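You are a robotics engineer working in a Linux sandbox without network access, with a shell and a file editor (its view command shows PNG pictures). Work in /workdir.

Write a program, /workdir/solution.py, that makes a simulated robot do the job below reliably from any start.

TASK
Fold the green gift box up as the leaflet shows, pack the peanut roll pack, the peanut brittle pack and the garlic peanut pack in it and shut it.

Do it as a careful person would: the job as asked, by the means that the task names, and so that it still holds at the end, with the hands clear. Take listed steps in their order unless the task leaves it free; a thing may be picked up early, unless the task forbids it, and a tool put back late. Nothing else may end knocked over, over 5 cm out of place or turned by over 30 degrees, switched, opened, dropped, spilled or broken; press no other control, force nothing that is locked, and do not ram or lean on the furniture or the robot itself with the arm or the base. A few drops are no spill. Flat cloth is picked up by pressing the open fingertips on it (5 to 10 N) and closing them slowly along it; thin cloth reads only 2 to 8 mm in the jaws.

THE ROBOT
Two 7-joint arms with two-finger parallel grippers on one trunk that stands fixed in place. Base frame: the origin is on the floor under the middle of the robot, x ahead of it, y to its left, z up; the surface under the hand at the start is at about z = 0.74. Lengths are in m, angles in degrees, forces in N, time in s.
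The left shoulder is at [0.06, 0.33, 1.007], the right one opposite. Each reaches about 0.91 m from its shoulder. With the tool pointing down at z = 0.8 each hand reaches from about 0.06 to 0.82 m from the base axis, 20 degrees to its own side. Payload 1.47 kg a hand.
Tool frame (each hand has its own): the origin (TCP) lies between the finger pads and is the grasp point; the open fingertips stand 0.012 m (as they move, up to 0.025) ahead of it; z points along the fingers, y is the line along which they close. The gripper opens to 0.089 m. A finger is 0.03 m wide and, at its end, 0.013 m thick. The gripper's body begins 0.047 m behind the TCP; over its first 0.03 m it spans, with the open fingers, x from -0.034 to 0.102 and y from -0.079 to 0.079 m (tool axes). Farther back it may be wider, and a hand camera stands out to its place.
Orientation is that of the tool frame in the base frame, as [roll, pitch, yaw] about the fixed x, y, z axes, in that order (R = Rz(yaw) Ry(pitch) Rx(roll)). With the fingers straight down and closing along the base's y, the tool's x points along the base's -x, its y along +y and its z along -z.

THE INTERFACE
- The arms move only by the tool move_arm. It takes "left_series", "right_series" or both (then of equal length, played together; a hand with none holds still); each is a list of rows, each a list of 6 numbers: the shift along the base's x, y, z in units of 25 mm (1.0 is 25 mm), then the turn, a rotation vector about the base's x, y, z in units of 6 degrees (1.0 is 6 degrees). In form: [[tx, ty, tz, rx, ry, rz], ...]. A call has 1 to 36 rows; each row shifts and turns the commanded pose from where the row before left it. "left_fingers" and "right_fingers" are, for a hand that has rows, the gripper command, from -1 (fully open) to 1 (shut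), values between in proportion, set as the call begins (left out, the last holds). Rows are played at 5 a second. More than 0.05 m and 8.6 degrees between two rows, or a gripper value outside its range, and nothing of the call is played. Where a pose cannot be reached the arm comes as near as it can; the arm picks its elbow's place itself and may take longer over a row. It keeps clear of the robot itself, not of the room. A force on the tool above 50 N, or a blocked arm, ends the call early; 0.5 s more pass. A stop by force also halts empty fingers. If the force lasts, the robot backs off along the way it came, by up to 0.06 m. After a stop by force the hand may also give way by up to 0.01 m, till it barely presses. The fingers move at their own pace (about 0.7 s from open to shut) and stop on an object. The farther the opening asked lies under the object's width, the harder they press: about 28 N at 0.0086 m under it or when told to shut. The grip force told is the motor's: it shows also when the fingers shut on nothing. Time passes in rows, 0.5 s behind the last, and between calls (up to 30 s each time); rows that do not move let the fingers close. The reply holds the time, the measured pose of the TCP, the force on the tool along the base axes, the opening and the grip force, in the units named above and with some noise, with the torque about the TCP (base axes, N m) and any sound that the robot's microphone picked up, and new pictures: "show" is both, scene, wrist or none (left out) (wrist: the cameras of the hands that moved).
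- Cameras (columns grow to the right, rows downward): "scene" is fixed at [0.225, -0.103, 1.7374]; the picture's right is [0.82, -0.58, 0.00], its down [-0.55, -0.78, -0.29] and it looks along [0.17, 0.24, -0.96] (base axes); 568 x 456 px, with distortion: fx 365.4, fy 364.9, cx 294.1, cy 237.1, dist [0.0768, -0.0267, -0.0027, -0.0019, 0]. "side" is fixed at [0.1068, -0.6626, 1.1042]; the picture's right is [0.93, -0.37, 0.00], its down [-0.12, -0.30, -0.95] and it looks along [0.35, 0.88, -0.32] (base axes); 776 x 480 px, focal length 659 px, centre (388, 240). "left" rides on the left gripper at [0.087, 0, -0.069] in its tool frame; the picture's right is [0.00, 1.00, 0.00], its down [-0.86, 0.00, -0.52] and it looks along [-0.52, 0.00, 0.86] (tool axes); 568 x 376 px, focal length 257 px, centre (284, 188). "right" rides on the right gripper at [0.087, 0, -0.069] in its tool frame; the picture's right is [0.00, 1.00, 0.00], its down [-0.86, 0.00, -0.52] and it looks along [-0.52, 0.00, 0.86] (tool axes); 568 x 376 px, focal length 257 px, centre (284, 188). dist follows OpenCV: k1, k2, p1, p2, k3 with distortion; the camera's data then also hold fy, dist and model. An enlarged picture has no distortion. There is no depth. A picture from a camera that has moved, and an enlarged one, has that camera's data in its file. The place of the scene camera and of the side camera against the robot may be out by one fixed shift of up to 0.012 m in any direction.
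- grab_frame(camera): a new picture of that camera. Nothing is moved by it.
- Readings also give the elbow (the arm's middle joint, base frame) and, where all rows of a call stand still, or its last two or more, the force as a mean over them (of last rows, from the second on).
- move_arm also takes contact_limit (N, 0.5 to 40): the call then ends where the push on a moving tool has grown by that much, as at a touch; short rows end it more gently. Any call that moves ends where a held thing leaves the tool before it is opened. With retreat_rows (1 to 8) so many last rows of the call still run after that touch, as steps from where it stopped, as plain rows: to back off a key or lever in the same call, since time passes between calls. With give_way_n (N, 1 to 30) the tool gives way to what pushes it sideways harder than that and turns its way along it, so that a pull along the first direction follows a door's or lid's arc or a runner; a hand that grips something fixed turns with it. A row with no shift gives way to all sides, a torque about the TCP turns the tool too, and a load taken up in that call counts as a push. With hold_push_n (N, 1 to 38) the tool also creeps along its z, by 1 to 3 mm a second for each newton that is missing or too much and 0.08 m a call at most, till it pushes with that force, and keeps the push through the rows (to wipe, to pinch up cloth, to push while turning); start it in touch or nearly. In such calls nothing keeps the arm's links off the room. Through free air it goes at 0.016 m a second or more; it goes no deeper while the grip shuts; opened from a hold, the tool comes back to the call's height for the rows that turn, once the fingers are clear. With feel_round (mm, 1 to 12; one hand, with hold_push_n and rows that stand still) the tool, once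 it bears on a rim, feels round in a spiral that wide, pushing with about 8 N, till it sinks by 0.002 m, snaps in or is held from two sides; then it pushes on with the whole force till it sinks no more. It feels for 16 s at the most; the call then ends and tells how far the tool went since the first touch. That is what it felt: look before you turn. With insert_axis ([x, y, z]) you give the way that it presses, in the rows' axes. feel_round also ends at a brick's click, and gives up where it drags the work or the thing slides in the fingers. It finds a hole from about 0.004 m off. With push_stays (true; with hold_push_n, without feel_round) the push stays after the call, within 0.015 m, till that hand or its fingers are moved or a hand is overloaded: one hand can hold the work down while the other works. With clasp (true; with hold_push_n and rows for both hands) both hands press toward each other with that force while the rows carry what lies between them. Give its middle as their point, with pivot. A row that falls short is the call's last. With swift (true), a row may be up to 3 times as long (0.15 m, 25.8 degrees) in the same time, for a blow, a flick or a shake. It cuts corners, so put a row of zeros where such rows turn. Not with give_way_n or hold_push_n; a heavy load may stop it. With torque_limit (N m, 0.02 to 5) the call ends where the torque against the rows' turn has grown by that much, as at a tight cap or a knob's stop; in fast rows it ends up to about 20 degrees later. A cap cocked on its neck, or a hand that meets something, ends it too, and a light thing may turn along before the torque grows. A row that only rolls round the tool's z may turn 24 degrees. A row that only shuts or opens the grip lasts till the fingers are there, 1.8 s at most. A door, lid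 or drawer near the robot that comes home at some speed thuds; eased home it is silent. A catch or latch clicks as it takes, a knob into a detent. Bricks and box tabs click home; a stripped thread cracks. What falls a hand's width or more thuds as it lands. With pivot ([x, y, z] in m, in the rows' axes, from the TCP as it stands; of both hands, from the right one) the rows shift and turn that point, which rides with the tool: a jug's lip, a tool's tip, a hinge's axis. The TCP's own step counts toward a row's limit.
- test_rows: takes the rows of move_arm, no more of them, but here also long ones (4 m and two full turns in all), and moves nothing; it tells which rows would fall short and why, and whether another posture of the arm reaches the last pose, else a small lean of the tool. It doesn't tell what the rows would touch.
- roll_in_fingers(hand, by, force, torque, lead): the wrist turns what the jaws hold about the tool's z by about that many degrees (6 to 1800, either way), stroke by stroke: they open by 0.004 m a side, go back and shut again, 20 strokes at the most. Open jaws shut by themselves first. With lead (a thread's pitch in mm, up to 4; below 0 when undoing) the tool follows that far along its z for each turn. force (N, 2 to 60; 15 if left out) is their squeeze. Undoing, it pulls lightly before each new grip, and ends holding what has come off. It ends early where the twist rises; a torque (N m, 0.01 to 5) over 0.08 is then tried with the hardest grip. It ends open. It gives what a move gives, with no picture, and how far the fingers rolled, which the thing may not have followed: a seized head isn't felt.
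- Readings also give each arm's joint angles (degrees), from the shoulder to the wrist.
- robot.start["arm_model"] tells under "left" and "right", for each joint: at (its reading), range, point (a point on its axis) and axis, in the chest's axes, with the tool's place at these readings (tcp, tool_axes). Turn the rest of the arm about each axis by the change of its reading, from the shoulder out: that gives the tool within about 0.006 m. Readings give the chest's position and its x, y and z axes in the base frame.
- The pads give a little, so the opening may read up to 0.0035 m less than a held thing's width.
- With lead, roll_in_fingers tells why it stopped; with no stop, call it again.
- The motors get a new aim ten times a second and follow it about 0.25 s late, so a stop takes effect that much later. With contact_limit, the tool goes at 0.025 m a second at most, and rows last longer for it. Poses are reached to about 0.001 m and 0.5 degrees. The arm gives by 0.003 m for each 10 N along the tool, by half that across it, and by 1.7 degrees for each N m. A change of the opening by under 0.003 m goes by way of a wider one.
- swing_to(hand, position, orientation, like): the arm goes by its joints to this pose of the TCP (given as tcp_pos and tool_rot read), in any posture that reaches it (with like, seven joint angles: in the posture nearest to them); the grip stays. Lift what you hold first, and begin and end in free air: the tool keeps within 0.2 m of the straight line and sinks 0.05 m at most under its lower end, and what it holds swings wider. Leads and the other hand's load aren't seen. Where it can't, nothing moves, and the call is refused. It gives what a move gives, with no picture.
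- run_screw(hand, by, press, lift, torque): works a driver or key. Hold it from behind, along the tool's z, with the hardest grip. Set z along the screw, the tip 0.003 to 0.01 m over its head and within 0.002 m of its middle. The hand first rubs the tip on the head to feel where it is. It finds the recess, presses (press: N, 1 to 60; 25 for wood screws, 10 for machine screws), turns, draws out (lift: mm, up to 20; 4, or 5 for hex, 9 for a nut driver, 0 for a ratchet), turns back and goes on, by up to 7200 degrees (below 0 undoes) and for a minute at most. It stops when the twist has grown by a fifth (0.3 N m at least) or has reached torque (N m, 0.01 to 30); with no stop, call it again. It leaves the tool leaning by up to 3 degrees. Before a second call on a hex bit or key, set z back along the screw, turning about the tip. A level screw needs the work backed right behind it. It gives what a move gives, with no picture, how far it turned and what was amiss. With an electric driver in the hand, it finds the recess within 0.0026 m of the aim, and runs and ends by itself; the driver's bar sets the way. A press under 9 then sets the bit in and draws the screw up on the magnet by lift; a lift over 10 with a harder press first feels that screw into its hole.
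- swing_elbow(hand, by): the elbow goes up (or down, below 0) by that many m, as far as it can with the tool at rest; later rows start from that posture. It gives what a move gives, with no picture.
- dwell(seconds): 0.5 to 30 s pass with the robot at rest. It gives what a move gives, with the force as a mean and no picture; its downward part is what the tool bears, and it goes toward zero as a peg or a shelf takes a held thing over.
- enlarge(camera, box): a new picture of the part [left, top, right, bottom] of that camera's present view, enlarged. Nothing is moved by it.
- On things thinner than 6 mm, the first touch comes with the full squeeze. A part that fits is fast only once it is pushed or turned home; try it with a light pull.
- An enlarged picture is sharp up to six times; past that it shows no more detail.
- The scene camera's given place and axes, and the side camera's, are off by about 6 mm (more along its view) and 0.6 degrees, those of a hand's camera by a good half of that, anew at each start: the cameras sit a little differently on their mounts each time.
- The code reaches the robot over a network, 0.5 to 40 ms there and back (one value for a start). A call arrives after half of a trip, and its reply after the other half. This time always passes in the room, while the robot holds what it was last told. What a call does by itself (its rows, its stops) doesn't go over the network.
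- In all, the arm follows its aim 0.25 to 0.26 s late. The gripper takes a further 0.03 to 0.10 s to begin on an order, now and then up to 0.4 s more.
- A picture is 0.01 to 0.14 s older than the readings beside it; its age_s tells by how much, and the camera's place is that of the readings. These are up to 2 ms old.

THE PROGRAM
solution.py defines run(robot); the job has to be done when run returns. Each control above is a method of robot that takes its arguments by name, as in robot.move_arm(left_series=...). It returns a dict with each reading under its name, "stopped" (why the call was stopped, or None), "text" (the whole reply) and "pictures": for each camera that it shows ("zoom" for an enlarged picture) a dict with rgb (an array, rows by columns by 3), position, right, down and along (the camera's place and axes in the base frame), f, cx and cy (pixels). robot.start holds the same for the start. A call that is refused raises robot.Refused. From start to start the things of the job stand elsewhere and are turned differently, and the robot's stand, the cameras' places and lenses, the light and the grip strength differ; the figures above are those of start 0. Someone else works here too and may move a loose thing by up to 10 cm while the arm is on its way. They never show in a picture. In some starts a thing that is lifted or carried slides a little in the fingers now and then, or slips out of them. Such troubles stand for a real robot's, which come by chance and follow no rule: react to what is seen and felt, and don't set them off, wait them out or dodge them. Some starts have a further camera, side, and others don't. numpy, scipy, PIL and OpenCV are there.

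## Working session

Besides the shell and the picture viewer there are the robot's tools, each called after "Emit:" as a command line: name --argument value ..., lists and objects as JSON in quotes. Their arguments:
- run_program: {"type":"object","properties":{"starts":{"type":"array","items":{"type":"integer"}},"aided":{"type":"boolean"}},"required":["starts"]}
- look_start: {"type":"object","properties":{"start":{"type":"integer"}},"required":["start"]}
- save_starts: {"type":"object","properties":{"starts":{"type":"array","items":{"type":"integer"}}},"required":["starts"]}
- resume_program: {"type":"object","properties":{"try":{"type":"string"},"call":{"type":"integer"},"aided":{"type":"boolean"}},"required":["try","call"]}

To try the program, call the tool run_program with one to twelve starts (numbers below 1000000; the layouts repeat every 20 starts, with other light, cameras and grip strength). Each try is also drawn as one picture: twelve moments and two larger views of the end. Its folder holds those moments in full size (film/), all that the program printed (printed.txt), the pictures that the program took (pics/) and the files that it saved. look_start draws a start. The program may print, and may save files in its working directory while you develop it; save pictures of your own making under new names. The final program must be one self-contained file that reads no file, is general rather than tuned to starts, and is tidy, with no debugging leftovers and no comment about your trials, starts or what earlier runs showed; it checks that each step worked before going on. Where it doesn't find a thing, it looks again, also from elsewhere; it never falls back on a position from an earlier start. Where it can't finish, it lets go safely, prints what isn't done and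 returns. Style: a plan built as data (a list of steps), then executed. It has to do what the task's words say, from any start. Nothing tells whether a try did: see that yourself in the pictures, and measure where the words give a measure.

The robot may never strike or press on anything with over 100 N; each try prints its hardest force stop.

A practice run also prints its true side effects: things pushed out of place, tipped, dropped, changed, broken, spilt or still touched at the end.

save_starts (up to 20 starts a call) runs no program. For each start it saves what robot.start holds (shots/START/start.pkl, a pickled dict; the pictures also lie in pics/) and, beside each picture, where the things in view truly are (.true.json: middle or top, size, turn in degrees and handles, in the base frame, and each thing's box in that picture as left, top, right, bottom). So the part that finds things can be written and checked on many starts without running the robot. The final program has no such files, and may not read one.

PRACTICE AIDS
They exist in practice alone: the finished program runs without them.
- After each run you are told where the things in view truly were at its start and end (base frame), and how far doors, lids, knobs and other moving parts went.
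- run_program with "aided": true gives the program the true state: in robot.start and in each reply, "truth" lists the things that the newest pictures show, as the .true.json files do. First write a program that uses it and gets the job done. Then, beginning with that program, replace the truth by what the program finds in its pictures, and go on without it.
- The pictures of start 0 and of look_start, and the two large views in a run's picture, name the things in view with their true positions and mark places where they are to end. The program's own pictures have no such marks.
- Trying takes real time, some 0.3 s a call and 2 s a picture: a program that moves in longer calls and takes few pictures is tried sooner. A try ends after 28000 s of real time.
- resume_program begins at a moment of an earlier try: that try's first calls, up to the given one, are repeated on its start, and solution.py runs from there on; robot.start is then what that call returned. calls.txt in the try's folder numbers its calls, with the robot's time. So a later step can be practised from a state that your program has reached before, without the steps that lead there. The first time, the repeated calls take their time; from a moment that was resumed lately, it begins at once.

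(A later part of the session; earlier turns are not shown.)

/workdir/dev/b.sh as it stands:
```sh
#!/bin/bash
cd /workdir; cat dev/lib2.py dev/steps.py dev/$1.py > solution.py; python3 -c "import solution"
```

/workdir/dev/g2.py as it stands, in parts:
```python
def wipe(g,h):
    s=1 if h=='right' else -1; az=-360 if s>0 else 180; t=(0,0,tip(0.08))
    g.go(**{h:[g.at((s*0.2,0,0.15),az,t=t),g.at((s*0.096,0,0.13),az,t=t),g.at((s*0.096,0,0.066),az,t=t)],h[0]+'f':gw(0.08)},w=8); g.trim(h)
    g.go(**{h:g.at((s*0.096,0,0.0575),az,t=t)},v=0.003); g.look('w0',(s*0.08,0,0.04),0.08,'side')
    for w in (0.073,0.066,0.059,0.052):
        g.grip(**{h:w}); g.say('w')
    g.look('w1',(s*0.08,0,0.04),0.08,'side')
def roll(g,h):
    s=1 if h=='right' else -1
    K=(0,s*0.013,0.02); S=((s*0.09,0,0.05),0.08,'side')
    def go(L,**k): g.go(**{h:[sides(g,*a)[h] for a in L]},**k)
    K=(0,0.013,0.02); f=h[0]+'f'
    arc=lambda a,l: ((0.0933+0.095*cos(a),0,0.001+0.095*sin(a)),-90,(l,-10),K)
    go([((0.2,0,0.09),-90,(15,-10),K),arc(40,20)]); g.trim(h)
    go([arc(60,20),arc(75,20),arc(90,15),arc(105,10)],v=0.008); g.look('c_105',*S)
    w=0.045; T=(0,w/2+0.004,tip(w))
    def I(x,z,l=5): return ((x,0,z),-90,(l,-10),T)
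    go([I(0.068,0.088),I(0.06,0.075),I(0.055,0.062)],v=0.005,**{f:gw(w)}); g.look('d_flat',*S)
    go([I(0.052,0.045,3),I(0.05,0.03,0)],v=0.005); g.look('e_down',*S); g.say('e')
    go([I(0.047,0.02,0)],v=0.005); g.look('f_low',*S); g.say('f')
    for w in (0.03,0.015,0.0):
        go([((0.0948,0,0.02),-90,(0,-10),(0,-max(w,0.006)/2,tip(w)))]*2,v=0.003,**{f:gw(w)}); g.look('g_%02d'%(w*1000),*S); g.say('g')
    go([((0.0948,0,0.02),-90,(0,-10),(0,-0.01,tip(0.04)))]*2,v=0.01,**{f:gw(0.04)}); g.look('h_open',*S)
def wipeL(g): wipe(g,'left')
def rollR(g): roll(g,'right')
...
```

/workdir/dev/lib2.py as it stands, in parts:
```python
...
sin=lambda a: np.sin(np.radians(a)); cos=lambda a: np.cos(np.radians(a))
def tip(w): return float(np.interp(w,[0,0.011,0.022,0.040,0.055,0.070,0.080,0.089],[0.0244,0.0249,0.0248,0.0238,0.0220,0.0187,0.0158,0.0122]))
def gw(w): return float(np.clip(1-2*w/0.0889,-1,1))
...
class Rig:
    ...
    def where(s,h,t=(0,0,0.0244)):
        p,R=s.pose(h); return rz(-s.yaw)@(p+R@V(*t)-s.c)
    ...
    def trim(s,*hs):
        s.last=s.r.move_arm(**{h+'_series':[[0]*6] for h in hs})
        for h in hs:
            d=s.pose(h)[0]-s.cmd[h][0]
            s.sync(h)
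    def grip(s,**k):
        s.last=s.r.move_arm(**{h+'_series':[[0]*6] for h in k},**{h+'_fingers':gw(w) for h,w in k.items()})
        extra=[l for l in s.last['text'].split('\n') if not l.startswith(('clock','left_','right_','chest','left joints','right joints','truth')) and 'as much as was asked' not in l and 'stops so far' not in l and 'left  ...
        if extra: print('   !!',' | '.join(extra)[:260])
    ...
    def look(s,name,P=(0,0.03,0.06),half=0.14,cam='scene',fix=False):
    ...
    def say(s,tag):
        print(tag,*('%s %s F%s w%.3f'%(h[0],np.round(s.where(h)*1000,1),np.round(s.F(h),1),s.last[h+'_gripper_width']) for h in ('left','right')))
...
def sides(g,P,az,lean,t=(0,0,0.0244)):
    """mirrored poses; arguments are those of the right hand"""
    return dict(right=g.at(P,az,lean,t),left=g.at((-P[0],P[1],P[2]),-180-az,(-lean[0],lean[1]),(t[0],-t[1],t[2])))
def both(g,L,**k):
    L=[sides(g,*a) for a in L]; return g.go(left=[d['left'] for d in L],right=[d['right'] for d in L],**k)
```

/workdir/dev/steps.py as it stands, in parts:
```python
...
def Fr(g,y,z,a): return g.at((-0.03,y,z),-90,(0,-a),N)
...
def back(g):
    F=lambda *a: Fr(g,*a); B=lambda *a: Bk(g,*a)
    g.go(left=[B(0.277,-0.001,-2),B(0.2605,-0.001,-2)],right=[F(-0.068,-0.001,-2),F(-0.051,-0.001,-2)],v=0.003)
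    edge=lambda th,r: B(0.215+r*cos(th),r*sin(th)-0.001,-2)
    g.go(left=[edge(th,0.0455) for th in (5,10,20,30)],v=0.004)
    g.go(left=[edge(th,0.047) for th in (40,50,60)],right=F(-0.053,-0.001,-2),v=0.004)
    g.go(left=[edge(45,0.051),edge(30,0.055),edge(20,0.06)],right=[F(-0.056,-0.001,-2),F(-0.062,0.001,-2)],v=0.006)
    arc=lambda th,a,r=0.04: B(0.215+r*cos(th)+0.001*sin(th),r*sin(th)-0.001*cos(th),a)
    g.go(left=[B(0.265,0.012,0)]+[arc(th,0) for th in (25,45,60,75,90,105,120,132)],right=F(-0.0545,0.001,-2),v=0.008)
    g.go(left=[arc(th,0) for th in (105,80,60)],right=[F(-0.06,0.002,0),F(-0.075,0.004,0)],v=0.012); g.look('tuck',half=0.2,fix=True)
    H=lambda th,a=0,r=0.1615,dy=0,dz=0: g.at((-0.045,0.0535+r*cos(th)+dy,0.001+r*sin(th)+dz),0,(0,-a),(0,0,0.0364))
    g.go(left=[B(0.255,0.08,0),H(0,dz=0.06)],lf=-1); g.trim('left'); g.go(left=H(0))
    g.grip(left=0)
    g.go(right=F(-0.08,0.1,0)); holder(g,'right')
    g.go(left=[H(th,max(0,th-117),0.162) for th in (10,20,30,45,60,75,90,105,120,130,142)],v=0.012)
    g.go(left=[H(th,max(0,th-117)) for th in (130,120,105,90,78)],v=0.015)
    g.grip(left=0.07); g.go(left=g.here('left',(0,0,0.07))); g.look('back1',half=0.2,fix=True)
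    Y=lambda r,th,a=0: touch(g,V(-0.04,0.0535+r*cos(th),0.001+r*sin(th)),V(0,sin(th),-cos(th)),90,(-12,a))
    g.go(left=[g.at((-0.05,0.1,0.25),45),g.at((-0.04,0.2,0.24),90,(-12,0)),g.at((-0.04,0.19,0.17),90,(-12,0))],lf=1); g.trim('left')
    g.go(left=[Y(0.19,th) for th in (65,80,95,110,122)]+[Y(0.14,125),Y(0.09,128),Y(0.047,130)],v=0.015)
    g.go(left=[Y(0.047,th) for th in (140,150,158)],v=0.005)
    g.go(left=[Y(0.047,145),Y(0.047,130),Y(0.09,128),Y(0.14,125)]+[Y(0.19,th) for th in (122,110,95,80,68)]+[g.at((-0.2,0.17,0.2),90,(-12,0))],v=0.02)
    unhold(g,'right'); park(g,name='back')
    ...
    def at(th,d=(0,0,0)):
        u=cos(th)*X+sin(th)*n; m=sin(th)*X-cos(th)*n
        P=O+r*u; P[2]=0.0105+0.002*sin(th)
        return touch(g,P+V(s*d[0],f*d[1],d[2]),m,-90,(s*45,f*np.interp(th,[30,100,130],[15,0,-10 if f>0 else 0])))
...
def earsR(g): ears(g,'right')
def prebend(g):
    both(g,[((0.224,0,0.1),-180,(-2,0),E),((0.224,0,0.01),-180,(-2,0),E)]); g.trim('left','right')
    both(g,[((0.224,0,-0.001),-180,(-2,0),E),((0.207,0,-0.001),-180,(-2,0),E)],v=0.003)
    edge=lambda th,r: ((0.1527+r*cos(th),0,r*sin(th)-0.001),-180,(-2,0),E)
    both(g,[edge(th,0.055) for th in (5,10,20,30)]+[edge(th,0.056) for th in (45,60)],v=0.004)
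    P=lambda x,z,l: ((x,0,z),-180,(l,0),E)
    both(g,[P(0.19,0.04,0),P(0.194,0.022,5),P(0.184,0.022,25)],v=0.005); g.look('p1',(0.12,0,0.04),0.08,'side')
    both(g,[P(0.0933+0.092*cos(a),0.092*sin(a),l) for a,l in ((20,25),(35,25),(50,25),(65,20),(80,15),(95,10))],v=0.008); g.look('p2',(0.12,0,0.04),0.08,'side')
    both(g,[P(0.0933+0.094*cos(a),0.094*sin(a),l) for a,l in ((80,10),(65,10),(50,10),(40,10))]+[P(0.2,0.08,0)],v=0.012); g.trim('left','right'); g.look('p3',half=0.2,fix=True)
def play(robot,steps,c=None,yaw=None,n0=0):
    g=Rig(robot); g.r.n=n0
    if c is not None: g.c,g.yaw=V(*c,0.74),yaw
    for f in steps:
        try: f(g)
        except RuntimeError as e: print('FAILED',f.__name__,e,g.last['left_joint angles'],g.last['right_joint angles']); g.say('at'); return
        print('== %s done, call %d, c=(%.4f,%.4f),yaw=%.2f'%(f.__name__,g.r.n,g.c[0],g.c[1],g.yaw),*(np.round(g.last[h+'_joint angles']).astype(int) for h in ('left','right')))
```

View /workdir/v/m.png

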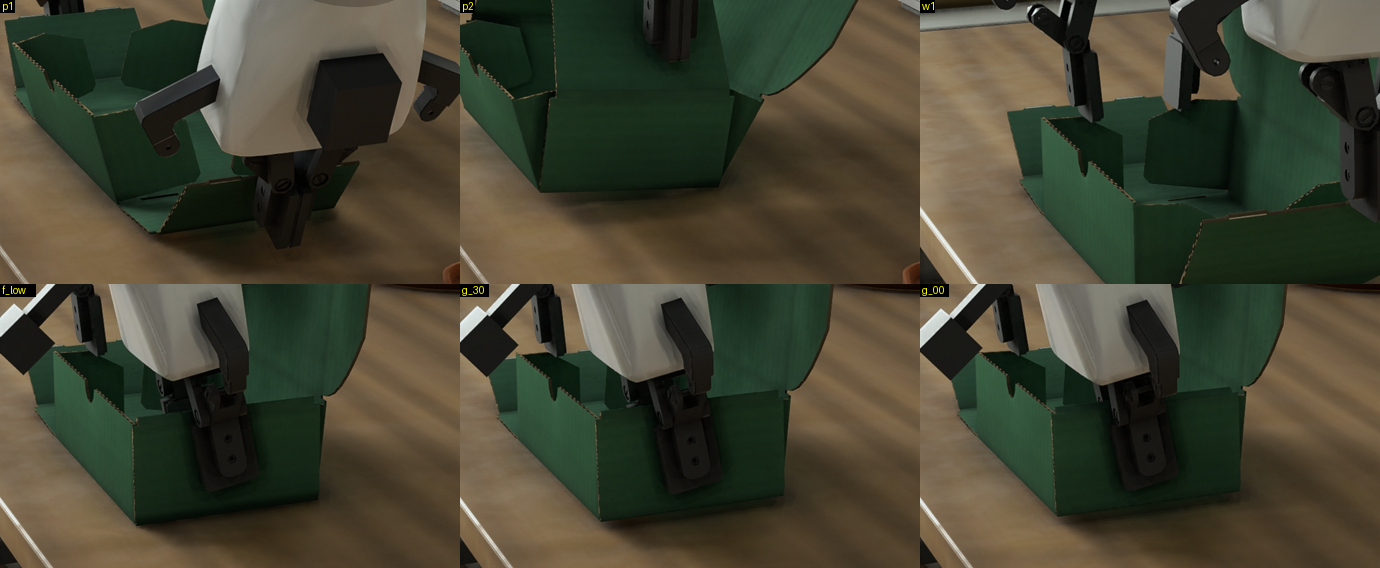

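```bash
cd /workdir
python3 - <<'E'
s=open('dev/steps.py').read()
a=s.index('def Fr('); b=s.index("    H=lambda th,a=0,r=0.1615")
s=s[:a]+'''def Fr(g,y,z,a): return g.at((0.0+XL,y,z),-90,(0,-a),N)
def Bk(g,y,z,a): return g.at((0.0+XL,y,z),-90,(0,a),E)
XL=0.028
def clasp(g,poses,axis,P,d=0.003):
    """poses(d): both hands d inside the edges"""
    for i in range(5):
        g.go(**poses(d),v=0.003); g.last=g.r.dwell(seconds=0.5)
        f=(abs(g.F('left')[axis])+abs(g.F('right')[axis]))/2
        if f>P-1.2: break
        d+=min(0.003,(P-f)*0.00042)
    print('   clasp d %.1f f %.1f n %d'%(d*1000,f,i),np.round(g.where('left',E)*1000,1),np.round(g.where('right',E if axis==0 else N)*1000,1))
    return d
def lift(pose,L,d):
    """pose(r,z,lean): fingertip edge r outside the crease"""
    arc=lambda th,r: pose(r*cos(th),r*sin(th)-0.001,-2)
    return ([arc(th,L-d) for th in (5,10,20,30)],[arc(th,L-min(d,0.0045)) for th in (40,50,60)],[arc(45,L),arc(30,L+0.004),arc(18,L+0.009)])
def push(pose,L,top):
    return [pose(L*cos(th),min(L*sin(th)-0.013,L-0.014),6) for th in (30,45,60,75)]+[pose((L-0.014)*cos(th)+0.001*sin(th),(L-0.014)*sin(th)-0.001*cos(th),0) for th in (90,105,120,135,147,158) if th<=top]
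def front(g):
    F=lambda *a: Fr(g,*a); B=lambda *a: Bk(g,*a)
    g.go(left=[g.at((-0.15,0.2,0.15),-90),B(0.277,0.1,-2),B(0.277,0.01,-2)],right=[g.at((0.15,-0.1,0.15),-90),F(-0.12,0.1,-2),F(-0.12,0.01,-2)]); g.trim('left','right')
    g.go(left=B(0.277,-0.001,-2),right=F(-0.12,-0.001,-2),v=0.003)
    d=clasp(g,lambda d: dict(left=B(0.2665-d,-0.001,-2),right=F(-0.11+d,-0.001,-2)),1,14)
    pose=lambda r,z,a: F(-0.0535-r,z,a); A=lift(pose,0.0565,d)
    g.go(right=A[0],v=0.004); g.look('f30')
    g.go(right=A[1],left=B(0.2665-d/2,-0.001,-2),v=0.004); g.look('f60')
    g.go(right=A[2],left=B(0.2665,-0.001,-2),v=0.006)
    W=push(pose,0.0565,158); g.go(right=W[:5],v=0.006); g.look('f90'); g.go(right=W[5:],v=0.006)
    g.go(right=W[-2:3:-1]+[pose(0.025,0.042,0)],v=0.01)
    g.go(right=[F(-0.078,0.03,0),F(-0.075,0.01,-2)],left=B(0.277,0.01,-2)); g.trim('left','right'); g.look('front',half=0.2,fix=True)
def back(g):
    F=lambda *a: Fr(g,*a); B=lambda *a: Bk(g,*a)
    g.go(left=B(0.277,-0.001,-2),right=F(-0.072,-0.001,-2),v=0.003)
    d=clasp(g,lambda d: dict(left=B(0.2665-d,-0.001,-2),right=F(-0.0543+d,-0.001,-2)),1,14)
    pose=lambda r,z,a: B(0.215+r,z,min(a,0)); A=lift(pose,0.0515,d)
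    g.go(left=A[0],v=0.004); g.look('t30')
    g.go(left=A[1],right=F(-0.0543+d/2,-0.001,-2),v=0.004); g.look('t60')
    g.go(left=A[2],right=F(-0.0543,-0.001,-2),v=0.006)
    W=push(pose,0.0515,120); g.go(left=[pose(0.065,0.012,0)]+W,v=0.006); g.look('t120')
    g.go(left=[W[-3],pose(0.035,0.04,0)],right=[F(-0.06,0.002,0),F(-0.075,0.004,0)],v=0.012); g.look('tuck',half=0.2,fix=True)
'''+s[b:]
a=s.index('def prebend'); b=s.index('def play')
s=s[:a]+'''def prebend(g):
    S=((0.13,0,0.03),0.06,'side')
    P=lambda x,z,l=-2: ((x,0,z),-180,(l,0),E)
    both(g,[P(0.224,0.1),P(0.224,0.01)]); g.trim('left','right'); both(g,[P(0.224,-0.001)],v=0.003)
    d=clasp(g,lambda d: sides(g,*P(0.211-d,-0.001)),0,9)
    pose=lambda r,z,a: P(0.154+r,z,a); A=lift(pose,0.057,d)
    both(g,A[0]+A[1],v=0.004); both(g,A[2],v=0.006); g.look('p0',*S)
    both(g,[P(0.21,0.004,6),P(0.18,0.004,6),P(0.162,0.001,0),P(0.158,-0.0005,-2)],v=0.005); g.look('p1',*S)
    d=clasp(g,lambda d: sides(g,*P(0.156-d,-0.0005)),0,18); g.look('p2',*S)
    arc=lambda th,r: P(0.0933+r*cos(th),r*sin(th)-0.0005)
    R=0.0627-d
    both(g,[arc(4,R-0.001),arc(8,R-0.003)],v=0.002); g.look('p3',*S)
    both(g,[arc(14,R-0.003),arc(20,R-0.002)],v=0.003); g.look('p4',*S)
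    both(g,[arc(30,0.053),P(0.13,0.027)],v=0.003); g.look('p5',*S)
    both(g,[P(0.15,0.02,0),P(0.175,0.02,0),P(0.19,0.1,0)],v=0.01); g.trim('left','right'); g.look('p6',half=0.2,fix=True)
'''+s[b:]
open('dev/steps.py','w').write(s)
s=open('dev/g2.py').read()
a=s.index('def roll('); b=s.index('def wipeL')
s=s[:a]+'''def roll(g,h):
    s=1 if h=='right' else -1
    S=((s*0.09,0,0.05),0.08,'side')
    def go(L,**k): g.go(**{h:[sides(g,*a)[h] for a in L]},**k)
    f=h[0]+'f'; K=(0,0.0075,0.0244)
    def C(x,z,l=0): return ((x,0,z),-90,(l,-8),K)
    go([C(0.18,0.12),C(0.17,0.05)],w=8); g.trim(h)
    go([C(0.135,0.055),C(0.11,0.066),C(0.088,0.073)],v=0.008); g.look('c_up',*S)
    w=0.045; T=(0,w/2+0.0075,tip(w))
    def I(x,z,l=0): return ((x,0,z),-90,(l,-8),T)
    go([I(0.075,0.073),I(0.062,0.068),I(0.056,0.058)],v=0.005,**{f:gw(w)}); g.look('d_flat',*S)
    go([I(0.05,0.045),I(0.046,0.03)],v=0.005); g.look('e_down',*S)
    go([I(0.0445,0.015)],v=0.005); g.look('f_low',*S)
    for w in (0.03,0.018,0.008,0.0):
        go([((0.0948,0,0.015),-90,(0,-8),(0,-max(w,0.007)/2,tip(w)))]*2,v=0.003,**{f:gw(w)}); g.look('g_%02d'%(w*1000),*S)
    go([((0.0948,0,0.015),-90,(0,-8),(0,-0.01,tip(0.04)))]*2,v=0.01,**{f:gw(0.04)}); g.look('h_open',*S)
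'''+s[b:]
s=s.replace("g.grip(**{h:w}); g.say('w')","g.grip(**{h:w})")
open('dev/g2.py','w').write(s)
E
dev/b.sh g2
```

```text
(no output)
```

Emit:
run_program --starts '[16]' --aided true

```text
start 16: the program ran to its end; ended at 326 s after 236 calls; force stops 0; side effects: gb right front ear is still touched; gb left front ear is still touched; gb left dust is still touched; gb right back ear is still touched; gb left back ear is still touched; picture: runs/034_start16/film.png
truly, at the start (base frame, m): green gift box middle [0.371, 0.064, 0.741], turned -79.0 degrees; peanut roll pack middle [0.399, -0.278, 0.754], turned -94.0 degrees; green gift box inside top [0.375, 0.065, 0.742], turned -79.0 degrees; peanut brittle pack middle [0.48, -0.286, 0.754], turned -97.0 degrees; garlic peanut pack middle [0.562, -0.295, 0.754], turned -100.0 degrees; green gift box back wall middle [0.451, 0.081, 0.741], turned to -0.0 degrees (shut 90.0, open 0.0); green gift box lid middle [0.531, 0.097, 0.741], turned to -0.0 degrees (shut 90.0, open 0.0); green gift box right back ear middle [0.472, -0.032, 0.741], turned to 0.0 degrees (shut 90.0, open 0.0); green gift box right lid wing middle [0.553, -0.007, 0.741], turned to 0.0 degrees (shut 90.0, open 0.0); green gift box right outer wall middle [0.395, -0.055, 0.741], turned to -0.0 degrees (shut 90.0, open 0.0); green gift box left back ear middle [0.427, 0.192, 0.741], turned to 0.0 degrees (shut 90.0, open 0.0); green gift box right wall top middle [0.401, -0.085, 0.741], turned to 0.0 degrees (shut 90.0, open 0.0); green gift box left lid wing middle [0.511, 0.201, 0.741], turned to 0.0 degrees (shut 90.0, open 0.0); green gift box tuck flap middle [0.607, 0.112, 0.741], turned to -0.0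 degrees (shut 90.0, open 0.0); green gift box front wall middle [0.291, 0.048, 0.741], turned to 0.0 degrees (shut 90.0, open 0.0); green gift box left outer wall middle [0.347, 0.184, 0.741], turned to -0.0 degrees (shut 90.0, open 0.0)
truly, at the end (base frame, m): green gift box middle [0.433, 0.184, 0.746], turned -87.0 degrees; peanut roll pack middle [0.399, -0.278, 0.754], turned -94.0 degrees; green gift box inside top [0.437, 0.184, 0.747], turned -87.0 degrees; peanut brittle pack middle [0.48, -0.286, 0.754], turned -97.0 degrees; garlic peanut pack middle [0.562, -0.295, 0.754], turned -100.0 degrees; green gift box right front ear middle [0.406, 0.087, 0.779], turned to 75.2 degrees (shut 90.0, open 0.0); green gift box right back ear middle [0.472, 0.091, 0.781], turned to 74.9 degrees (shut 90.0, open 0.0); green gift box right outer wall middle [0.439, 0.063, 0.747], turned to -11.0 degrees (shut 90.0, open 0.0); green gift box left back ear middle [0.464, 0.288, 0.77], turned to 64.6 degrees (shut 90.0, open 0.0); green gift box left front ear middle [0.394, 0.284, 0.768], turned to 65.9 degrees (shut 90.0, open 0.0); green gift box left inner wall middle [0.425, 0.336, 0.773], turned to 82.4 degrees (shut 90.0, open 0.0); green gift box left lid wing middle [0.496, 0.299, 0.85], turned to 0.0 degrees (shut 90.0, open 0.0); green gift box right wall top middle [0.441, 0.032, 0.743], turned to 2.4 degrees (shut 90.0, open 0.0); green gift box left outer wall middle [0.427, 0.306, 0.743], turned to 6.6 degrees (shut 90.0, open 0.0); green gift box left wall top middle [0.425, 0.336, 0.745], turned to 9.6 degrees (shut 90.0, open 0.0); green gift box front wall middle [0.378, 0.183, 0.774], turned to 87.0 degrees (shut 90.0, open 0.0)
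truly, parts that move: green gift box back wall turns from 90 (shut) to 0 (open) degrees: -0 at the start, -0.1 to 148.2 on the way, 83.9 at the end; green gift box lid turns from 90 (shut) to 0 (open) degrees: -0 at the start, -3.5 to 7.2 on the way, -3.5 at the end; green gift box right back ear turns from 90 (shut) to 0 (open) degrees: 0 at the start, -10 to 145.1 on the way, 74.9 at the end; green gift box right lid wing turns from 90 (shut) to 0 (open) degrees: 0 at the start, 0 to 0.4 on the way, 0.4 at the end; green gift box right outer wall turns from 90 (shut) to 0 (open) degrees: -0 at the start, -42.5 to 4.1 on the way, -11 at the end; green gift box left back ear turns from 90 (shut) to 0 (open) degrees: 0 at the start, -9.9 to 147.1 on the way, 64.6 at the end; green gift box right wall top turns from 90 (shut) to 0 (open) degrees: 0 at the start, -8.9 to 11.9 on the way, 2.4 at the end; green gift box left lid wing turns from 90 (shut) to 0 (open) degrees: 0 at the start, 0 to 0.2 on the way, 0 at the end
LOW=21 LWT=24 RIW=-13 ROW=-42 RWT=-8 | off -50.2 2.4 yaw -0.2 z 37 tilt 23 | F [-1.4 -0.8  1.1] [ 1.3  0.5 -0.6]
 > p4 BW=71 FW=72 LBE=119 LFE=124 LIW=156 LOW=15 LWT=20 RIW=-14 ROW=-39 RWT=-9 | off -53.0 2.2 yaw -0.3 z 42 tilt 22 | F [-0.6  0.1  1.4] [ 1.2 -0.8 -0.4]
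 > p5 BW=66 FW=68 LBE=74 LFE=75 LIW=93 LOW=8 LWT=11 RIW=3 ROW=-10 RWT=2 | off -64.6 1.9 yaw 1.6 z 4 tilt 3 | F [ 0.1 -0.9 -0.2] [ 0.   0.3 -0.6]
 > p6 BW=66 FW=69 LBE=69 LFE=71 LIW=82 LOW=7 LWT=10 RIW=3 RWT=2 | off -64.6 1.9 yaw 1.6 z 5 tilt 3 | F [-0.2  0.4 -1. ] [ 0.4 -0.9  0.8]
== prebend done, call 180, c=(0.4326,0.1852),yaw=-87.21 [-104   36  106  144  -42   57  -56] [-42  19  78 129 -25  50 -40]
 > w0 BW=66 FW=69 LBE=69 LFE=70 LIW=82 LOW=7 LWT=10 RIW=3 RWT=2 | off 0.0 0.0 yaw 0.0 z 6 tilt 3 | F [-0.6  1.1  2. ] [-0.  -0.5  0.3]
 > w1 BW=84 FW=88 LBE=68 LFE=70 LIW=82 LOW=7 LWT=10 lid=-4 RIW=3 TF=6 | off 0.5 -0.0 yaw -0.0 z 5 tilt 3 | F [0.  0.3 7.9] [-0.1 -0.5 -0.6]
== wipeL done, call 189, c=(0.4326,0.1852),yaw=-87.21 [-129    3  136  148   -4   34  104] [-42  19  78 129 -25  50 -40]
 > c_up LBE=68 LFE=70 LIW=82 LOW=7 LWT=10 RBE=73 RFE=74 ROW=-12 RWT=2 | off 1.2 -0.0 yaw -0.0 z 6 tilt 4 | F [-1.8  0.8  7. ] [0.1 0.5 0.1]
 > d_flat LBE=68 LFE=69 LIW=82 LOW=7 LWT=10 RBE=73 RFE=74 ROW=-12 RWT=2 | off 1.2 -0.0 yaw -0.0 z 6 tilt 4 | F [-0.9  0.5  7.6] [0.2 0.1 0.7]
 > e_down FW=88 LBE=68 LFE=69 LIW=82 LOW=7 LWT=10 RBE=82 RFE=82 ROW=-12 RWT=2 | off 1.1 -0.1 yaw -0.1 z 6 tilt 4 | F [-1.4 -0.   7.9] [0.1 0.8 1.1]
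 > f_low FW=88 LBE=67 LFE=69 LIW=82 LOW=7 LWT=10 RBE=84 RFE=84 ROW=-11 RWT=2 | off 1.3 -0.1 yaw 0.0 z 5 tilt 3 | F [-0.2 -1.4  8.1] [0.7 0.9 0.2]
 > g_30 FW=88 LBE=66 LFE=68 LIW=82 LOW=7 LWT=10 RBE=87 RFE=88 ROW=-10 RWT=2 | off 1.1 0.2 yaw -0.1 z 4 tilt 3 | F [-2.   0.9  7. ] [ 1.1 -0.8 -1. ]
 > g_18 FW=88 LBE=66 LFE=68 LIW=82 LOW=7 LWT=10 RBE=87 RFE=87 ROW=-10 RWT=2 | off 1.0 0.4 yaw 0.2 z 5 tilt 3 | F [-0.7  0.1  8. ] [0.9 0.7 0.4]
 > g_08 LBE=66 LFE=68 LIW=82 LOW=7 LWT=10 RBE=87 RFE=87 RIW=3 ROW=-10 RWT=2 | off 1.2 -0.0 yaw -0.0 z 5 tilt 3 | F [-1.3 -0.5  7.5] [ 0.7 -0.2  0.1]
 > g_00 LBE=65 LFE=66 LIW=82 LOW=7 LWT=10 RBE=89 RFE=89 RIW=3 ROW=-10 RWT=2 | off 1.2 0.3 yaw 0.3 z 4 tilt 3 | F [-0.2 -0.6  6.4] [ 0.6 -0.  -0.9]
 > h_open FW=87 LBE=65 LFE=66 LIW=82 LOW=7 LWT=10 RBE=75 RFE=75 ROW=-11 RWT=2 | off 1.3 0.4 yaw 0.3 z 5 tilt 3 | F [-1.1  0.1  6.7] [0.5 0.6 0.4]
== rollR done, call 236, c=(0.4326,0.1852),yaw=-87.21 [-129    3  136  148   -4   34  104] [  1  51  59 106 -63  55 -93]
```

```bash
cd /workdir; head -c 3000 $(ls -d runs/*|tail -1)/printed.txt | cut -c1-150
```

```text
   reset ['left']
 > carry  | off 0.2 -0.8 yaw 0.0 z 0 tilt 0 | F [-1.2 -0.9 -0.5] [ 0.2 -0.  -0.3]
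== carry done, call 15, c=(0.4392,0.1198),yaw=-90.00 [-117   36  121  132  -32   71 -128] [ -87   16  119  125  -16   64 -109]
   clasp d 7.4 f 14.4 n 3 [ 25.2 266.6   2.5] [  27.3 -110.7   -0.1]
 > f30 FW=22 | off -1.5 -0.4 yaw 0.5 z 0 tilt 0 | F [ 0.7 14.7 -0.2] [  0.9 -13.7   2.5]
 > f60 FW=66 | off -0.6 -2.5 yaw 0.2 z 0 tilt 0 | F [0.8 4.5 0.9] [-0.  -2.7  1.2]
 > f90 BW=3 FW=87 | off -0.8 0.0 yaw -0.2 z 3 tilt 3 | F [-0.8  0.6  2.1] [ 0.8 -1.4  0.1]
 > front FW=76 | off -0.4 -0.4 yaw 0.1 z 0 tilt 0 | F [-0.1  0.9  0.1] [-0.5 -0.1  0.4]
== front done, call 41, c=(0.4388,0.1202),yaw=-89.90 [  -1   72   50   50  -50   73 -143] [ -86  -33  138  116   34   44 -148]
   clasp d 7.4 f 13.9 n 3 [ 24.5 266.4   2. ] [ 27.5 -54.9   0.1]
 > t30 FW=94 TF=31 | off -1.2 -0.6 yaw 0.6 z 0 tilt 0 | F [-0.5 10.9  3.8] [  4.3 -13.8   7.4]
 > t60 FW=93 TF=59 | off -1.1 -0.4 yaw 0.4 z 0 tilt 0 | F [-1.7  4.   5. ] [ 1.4 -9.2  8.2]
 > t120 FW=92 TF=119 | off -1.2 0.5 yaw 0.6 z 0 tilt 0 | F [0.3 2.3 0.7] [-0.1 -1.1  3.1]
 > tuck FW=76 TF=60 | off -0.3 -6.2 yaw 0.7 z 0 tilt 0 | F [ 0.5 -0.6 -0.7] [ 0.7 -0.3  0.4]
 > back1 BW=64 FW=76 TF=7 | off 0.2 0.7 yaw -0.3 z 0 tilt 0 | F [-0.9 -0.4  0.1] [-0.4 -0.9 13. ]
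   reset ['left', 'right']
 > back  | off -0.1 -1.3 yaw 0.6 z 0 tilt 0 | F [0.6 0.7 0.3] [-0.2  0.3 -1.1]
== back done, call 92, c=(0.4320,0.1204),yaw=-88.85 [-118   38  122  134  -34   72 -127] [ -80   21  114  125  -22   65 -105]
 > ears_left LBE=74 LFE=75 | off 0.1 -0.4 yaw -0.2 z 0 tilt 0 | F [-0.4 -0.5 -0.2] [0.  0.3 0.7]
== earsL done, call 115, c=(0.4316,0.1203),yaw=-89.07 [-106   54  118  133  -46   83 -115] [ -81   20  115  125  -20   65 -107]
 > ears_right LBE=74 LFE=74 RBE=73 RFE=75 | off -0.2 0.4 yaw 0.2 z 0 tilt 0 | F [ 0.5  0.5 -0.7] [ 0.8 -0.1  0.2]
== earsR done, call 142, c=(0.4320,0.1206),yaw=-88.85 [-107   54  118  133  -46   82 -116] [-67  36 108 124 -36  73 -94]
   clasp d 4.7 f 7.9 n 1 [-210.7    0.5   -0. ] [210.3  -0.6   0. ]
 > p0 LBE=74 LFE=74 LIW=27 RBE=73 RFE=74 RIW=13 | off 3.6 0.1 yaw 0.6 z 0 tilt 0 | F [-0.3  0.4  0.4] [ 0.1 -0.2 -0.6]
 > p1 LBE=74 LFE=75 LIW=156 LWT=24 RBE=73 RFE=74 RIW=11 | off -46.4 3.3 yaw -0.2 z 0 tilt 0 | F [-6.1 -1.1 12.2] [ 9.4 -1.4  4.8]
   clasp d 17.7 f 4.6 n 4 [-143.1    2.     3.4] [141.3  -0.3  -0.2]
 > p2 BW=72 FW=73 LBE=102 LFE=106 LIW=156 LOW=19 LWT=24 ROW=-42 RWT=-7 | off -52.2 2.8 yaw -0.5 z 30 tilt 19 | F [-6.3  0.  11. ] [2.8 0.1 2.5]
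 > p3 BW=72 FW=72 LBE=114 LFE=119 LIW=156 LOW=21 LWT=24 RIW=-13 ROW=-42 RWT=-8 | off -50.2 2.4 yaw -0.2 z 37 tilt 23 | F [-1.4 -0.8  1.1] [ 1.3  0.5 -
 > p4 BW=71 FW=72 LBE=119 LFE=124 LIW=156 LOW=15 LWT=20 RIW=-14 ROW=-39 RWT=-9 | off -53.0 2.2 yaw -0.3 z 42 tilt 22 | F [-0.6  0.1  1.4] [ 1.2 -0.8 -
 > p5 BW=66 FW=68 LBE=74 LFE=75 LIW=93 LOW=8 LWT=11 RIW=3 ROW=-10 RWT=2 | off -64.6 1.9 yaw 1.6 z 4 tilt 3 | F [ 0.1 -0.9 -0.2] [ 0.   0.3 -0.6]
 > p6 BW=66 FW=
```

```bash
cd /workdir; ls dev runs | head -120; wc dev/*.py
```

```text
dev:
b.sh
e1.py
e10.py
e11.py
e2.py
e3.py
e4.py
e5.py
e6.py
e7.py
e8.py
e9.py
f1.py
f2.py
f3.py
f4.py
f5.py
f6.py
f7.py
f8.py
f9.py
g1.py
g2.py
g3.py
lib0.py
lib1.py
lib2.py
mont.py
steps.py
top.py

runs:
002_start7
003_start7
004_start5
005_start5
006_start5
007_start5
008_start5
009_start5
010_start5
011_start5
012_start5
013_start5
014_start5
015_start5
016_start5
017_start5
018_start5
019_start5
020_start5
021_start5
022_start5
023_start5
024_start5
025_start5
026_start5
027_start5
028_start5
029_start11
029_start16
029_start5
030_start11
031_start11
032_start16
032_start5
033_start16
033_start5
034_start16
   23    38  1013 dev/e1.py
   23    76  1549 dev/e10.py
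   26   107  1551 dev/e11.py
   39    82  1748 dev/e2.py
   32    79  1670 dev/e3.py
   27    66  1553 dev/e4.py
   43   100  2466 dev/e5.py
   14    29   649 dev/e6.py
   20    49   962 dev/e7.py
   36   112  2057 dev/e8.py
   40   104  2049 dev/e9.py
   27    86  2158 dev/f1.py
   24    79  1894 dev/f2.py
   23    61  1828 dev/f3.py
   23    68  1484 dev/f4.py
   27    81  1820 dev/f5.py
   12    33   888 dev/f6.py
    7    12   373 dev/f7.py
   19    41  1490 dev/f8.py
   17    51  1257 dev/f9.py
   16    46  1238 dev/g1.py
   26    77  1505 dev/g2.py
   13    33   781 dev/g3.py
   91   377  5222 dev/lib0.py
  149   696  9859 dev/lib1.py
  135   682  8818 dev/lib2.py
   11    41   563 dev/mont.py
  128   426  8559 dev/steps.py
   19    52  1075 dev/top.py
 1090  3784 68079 total
```

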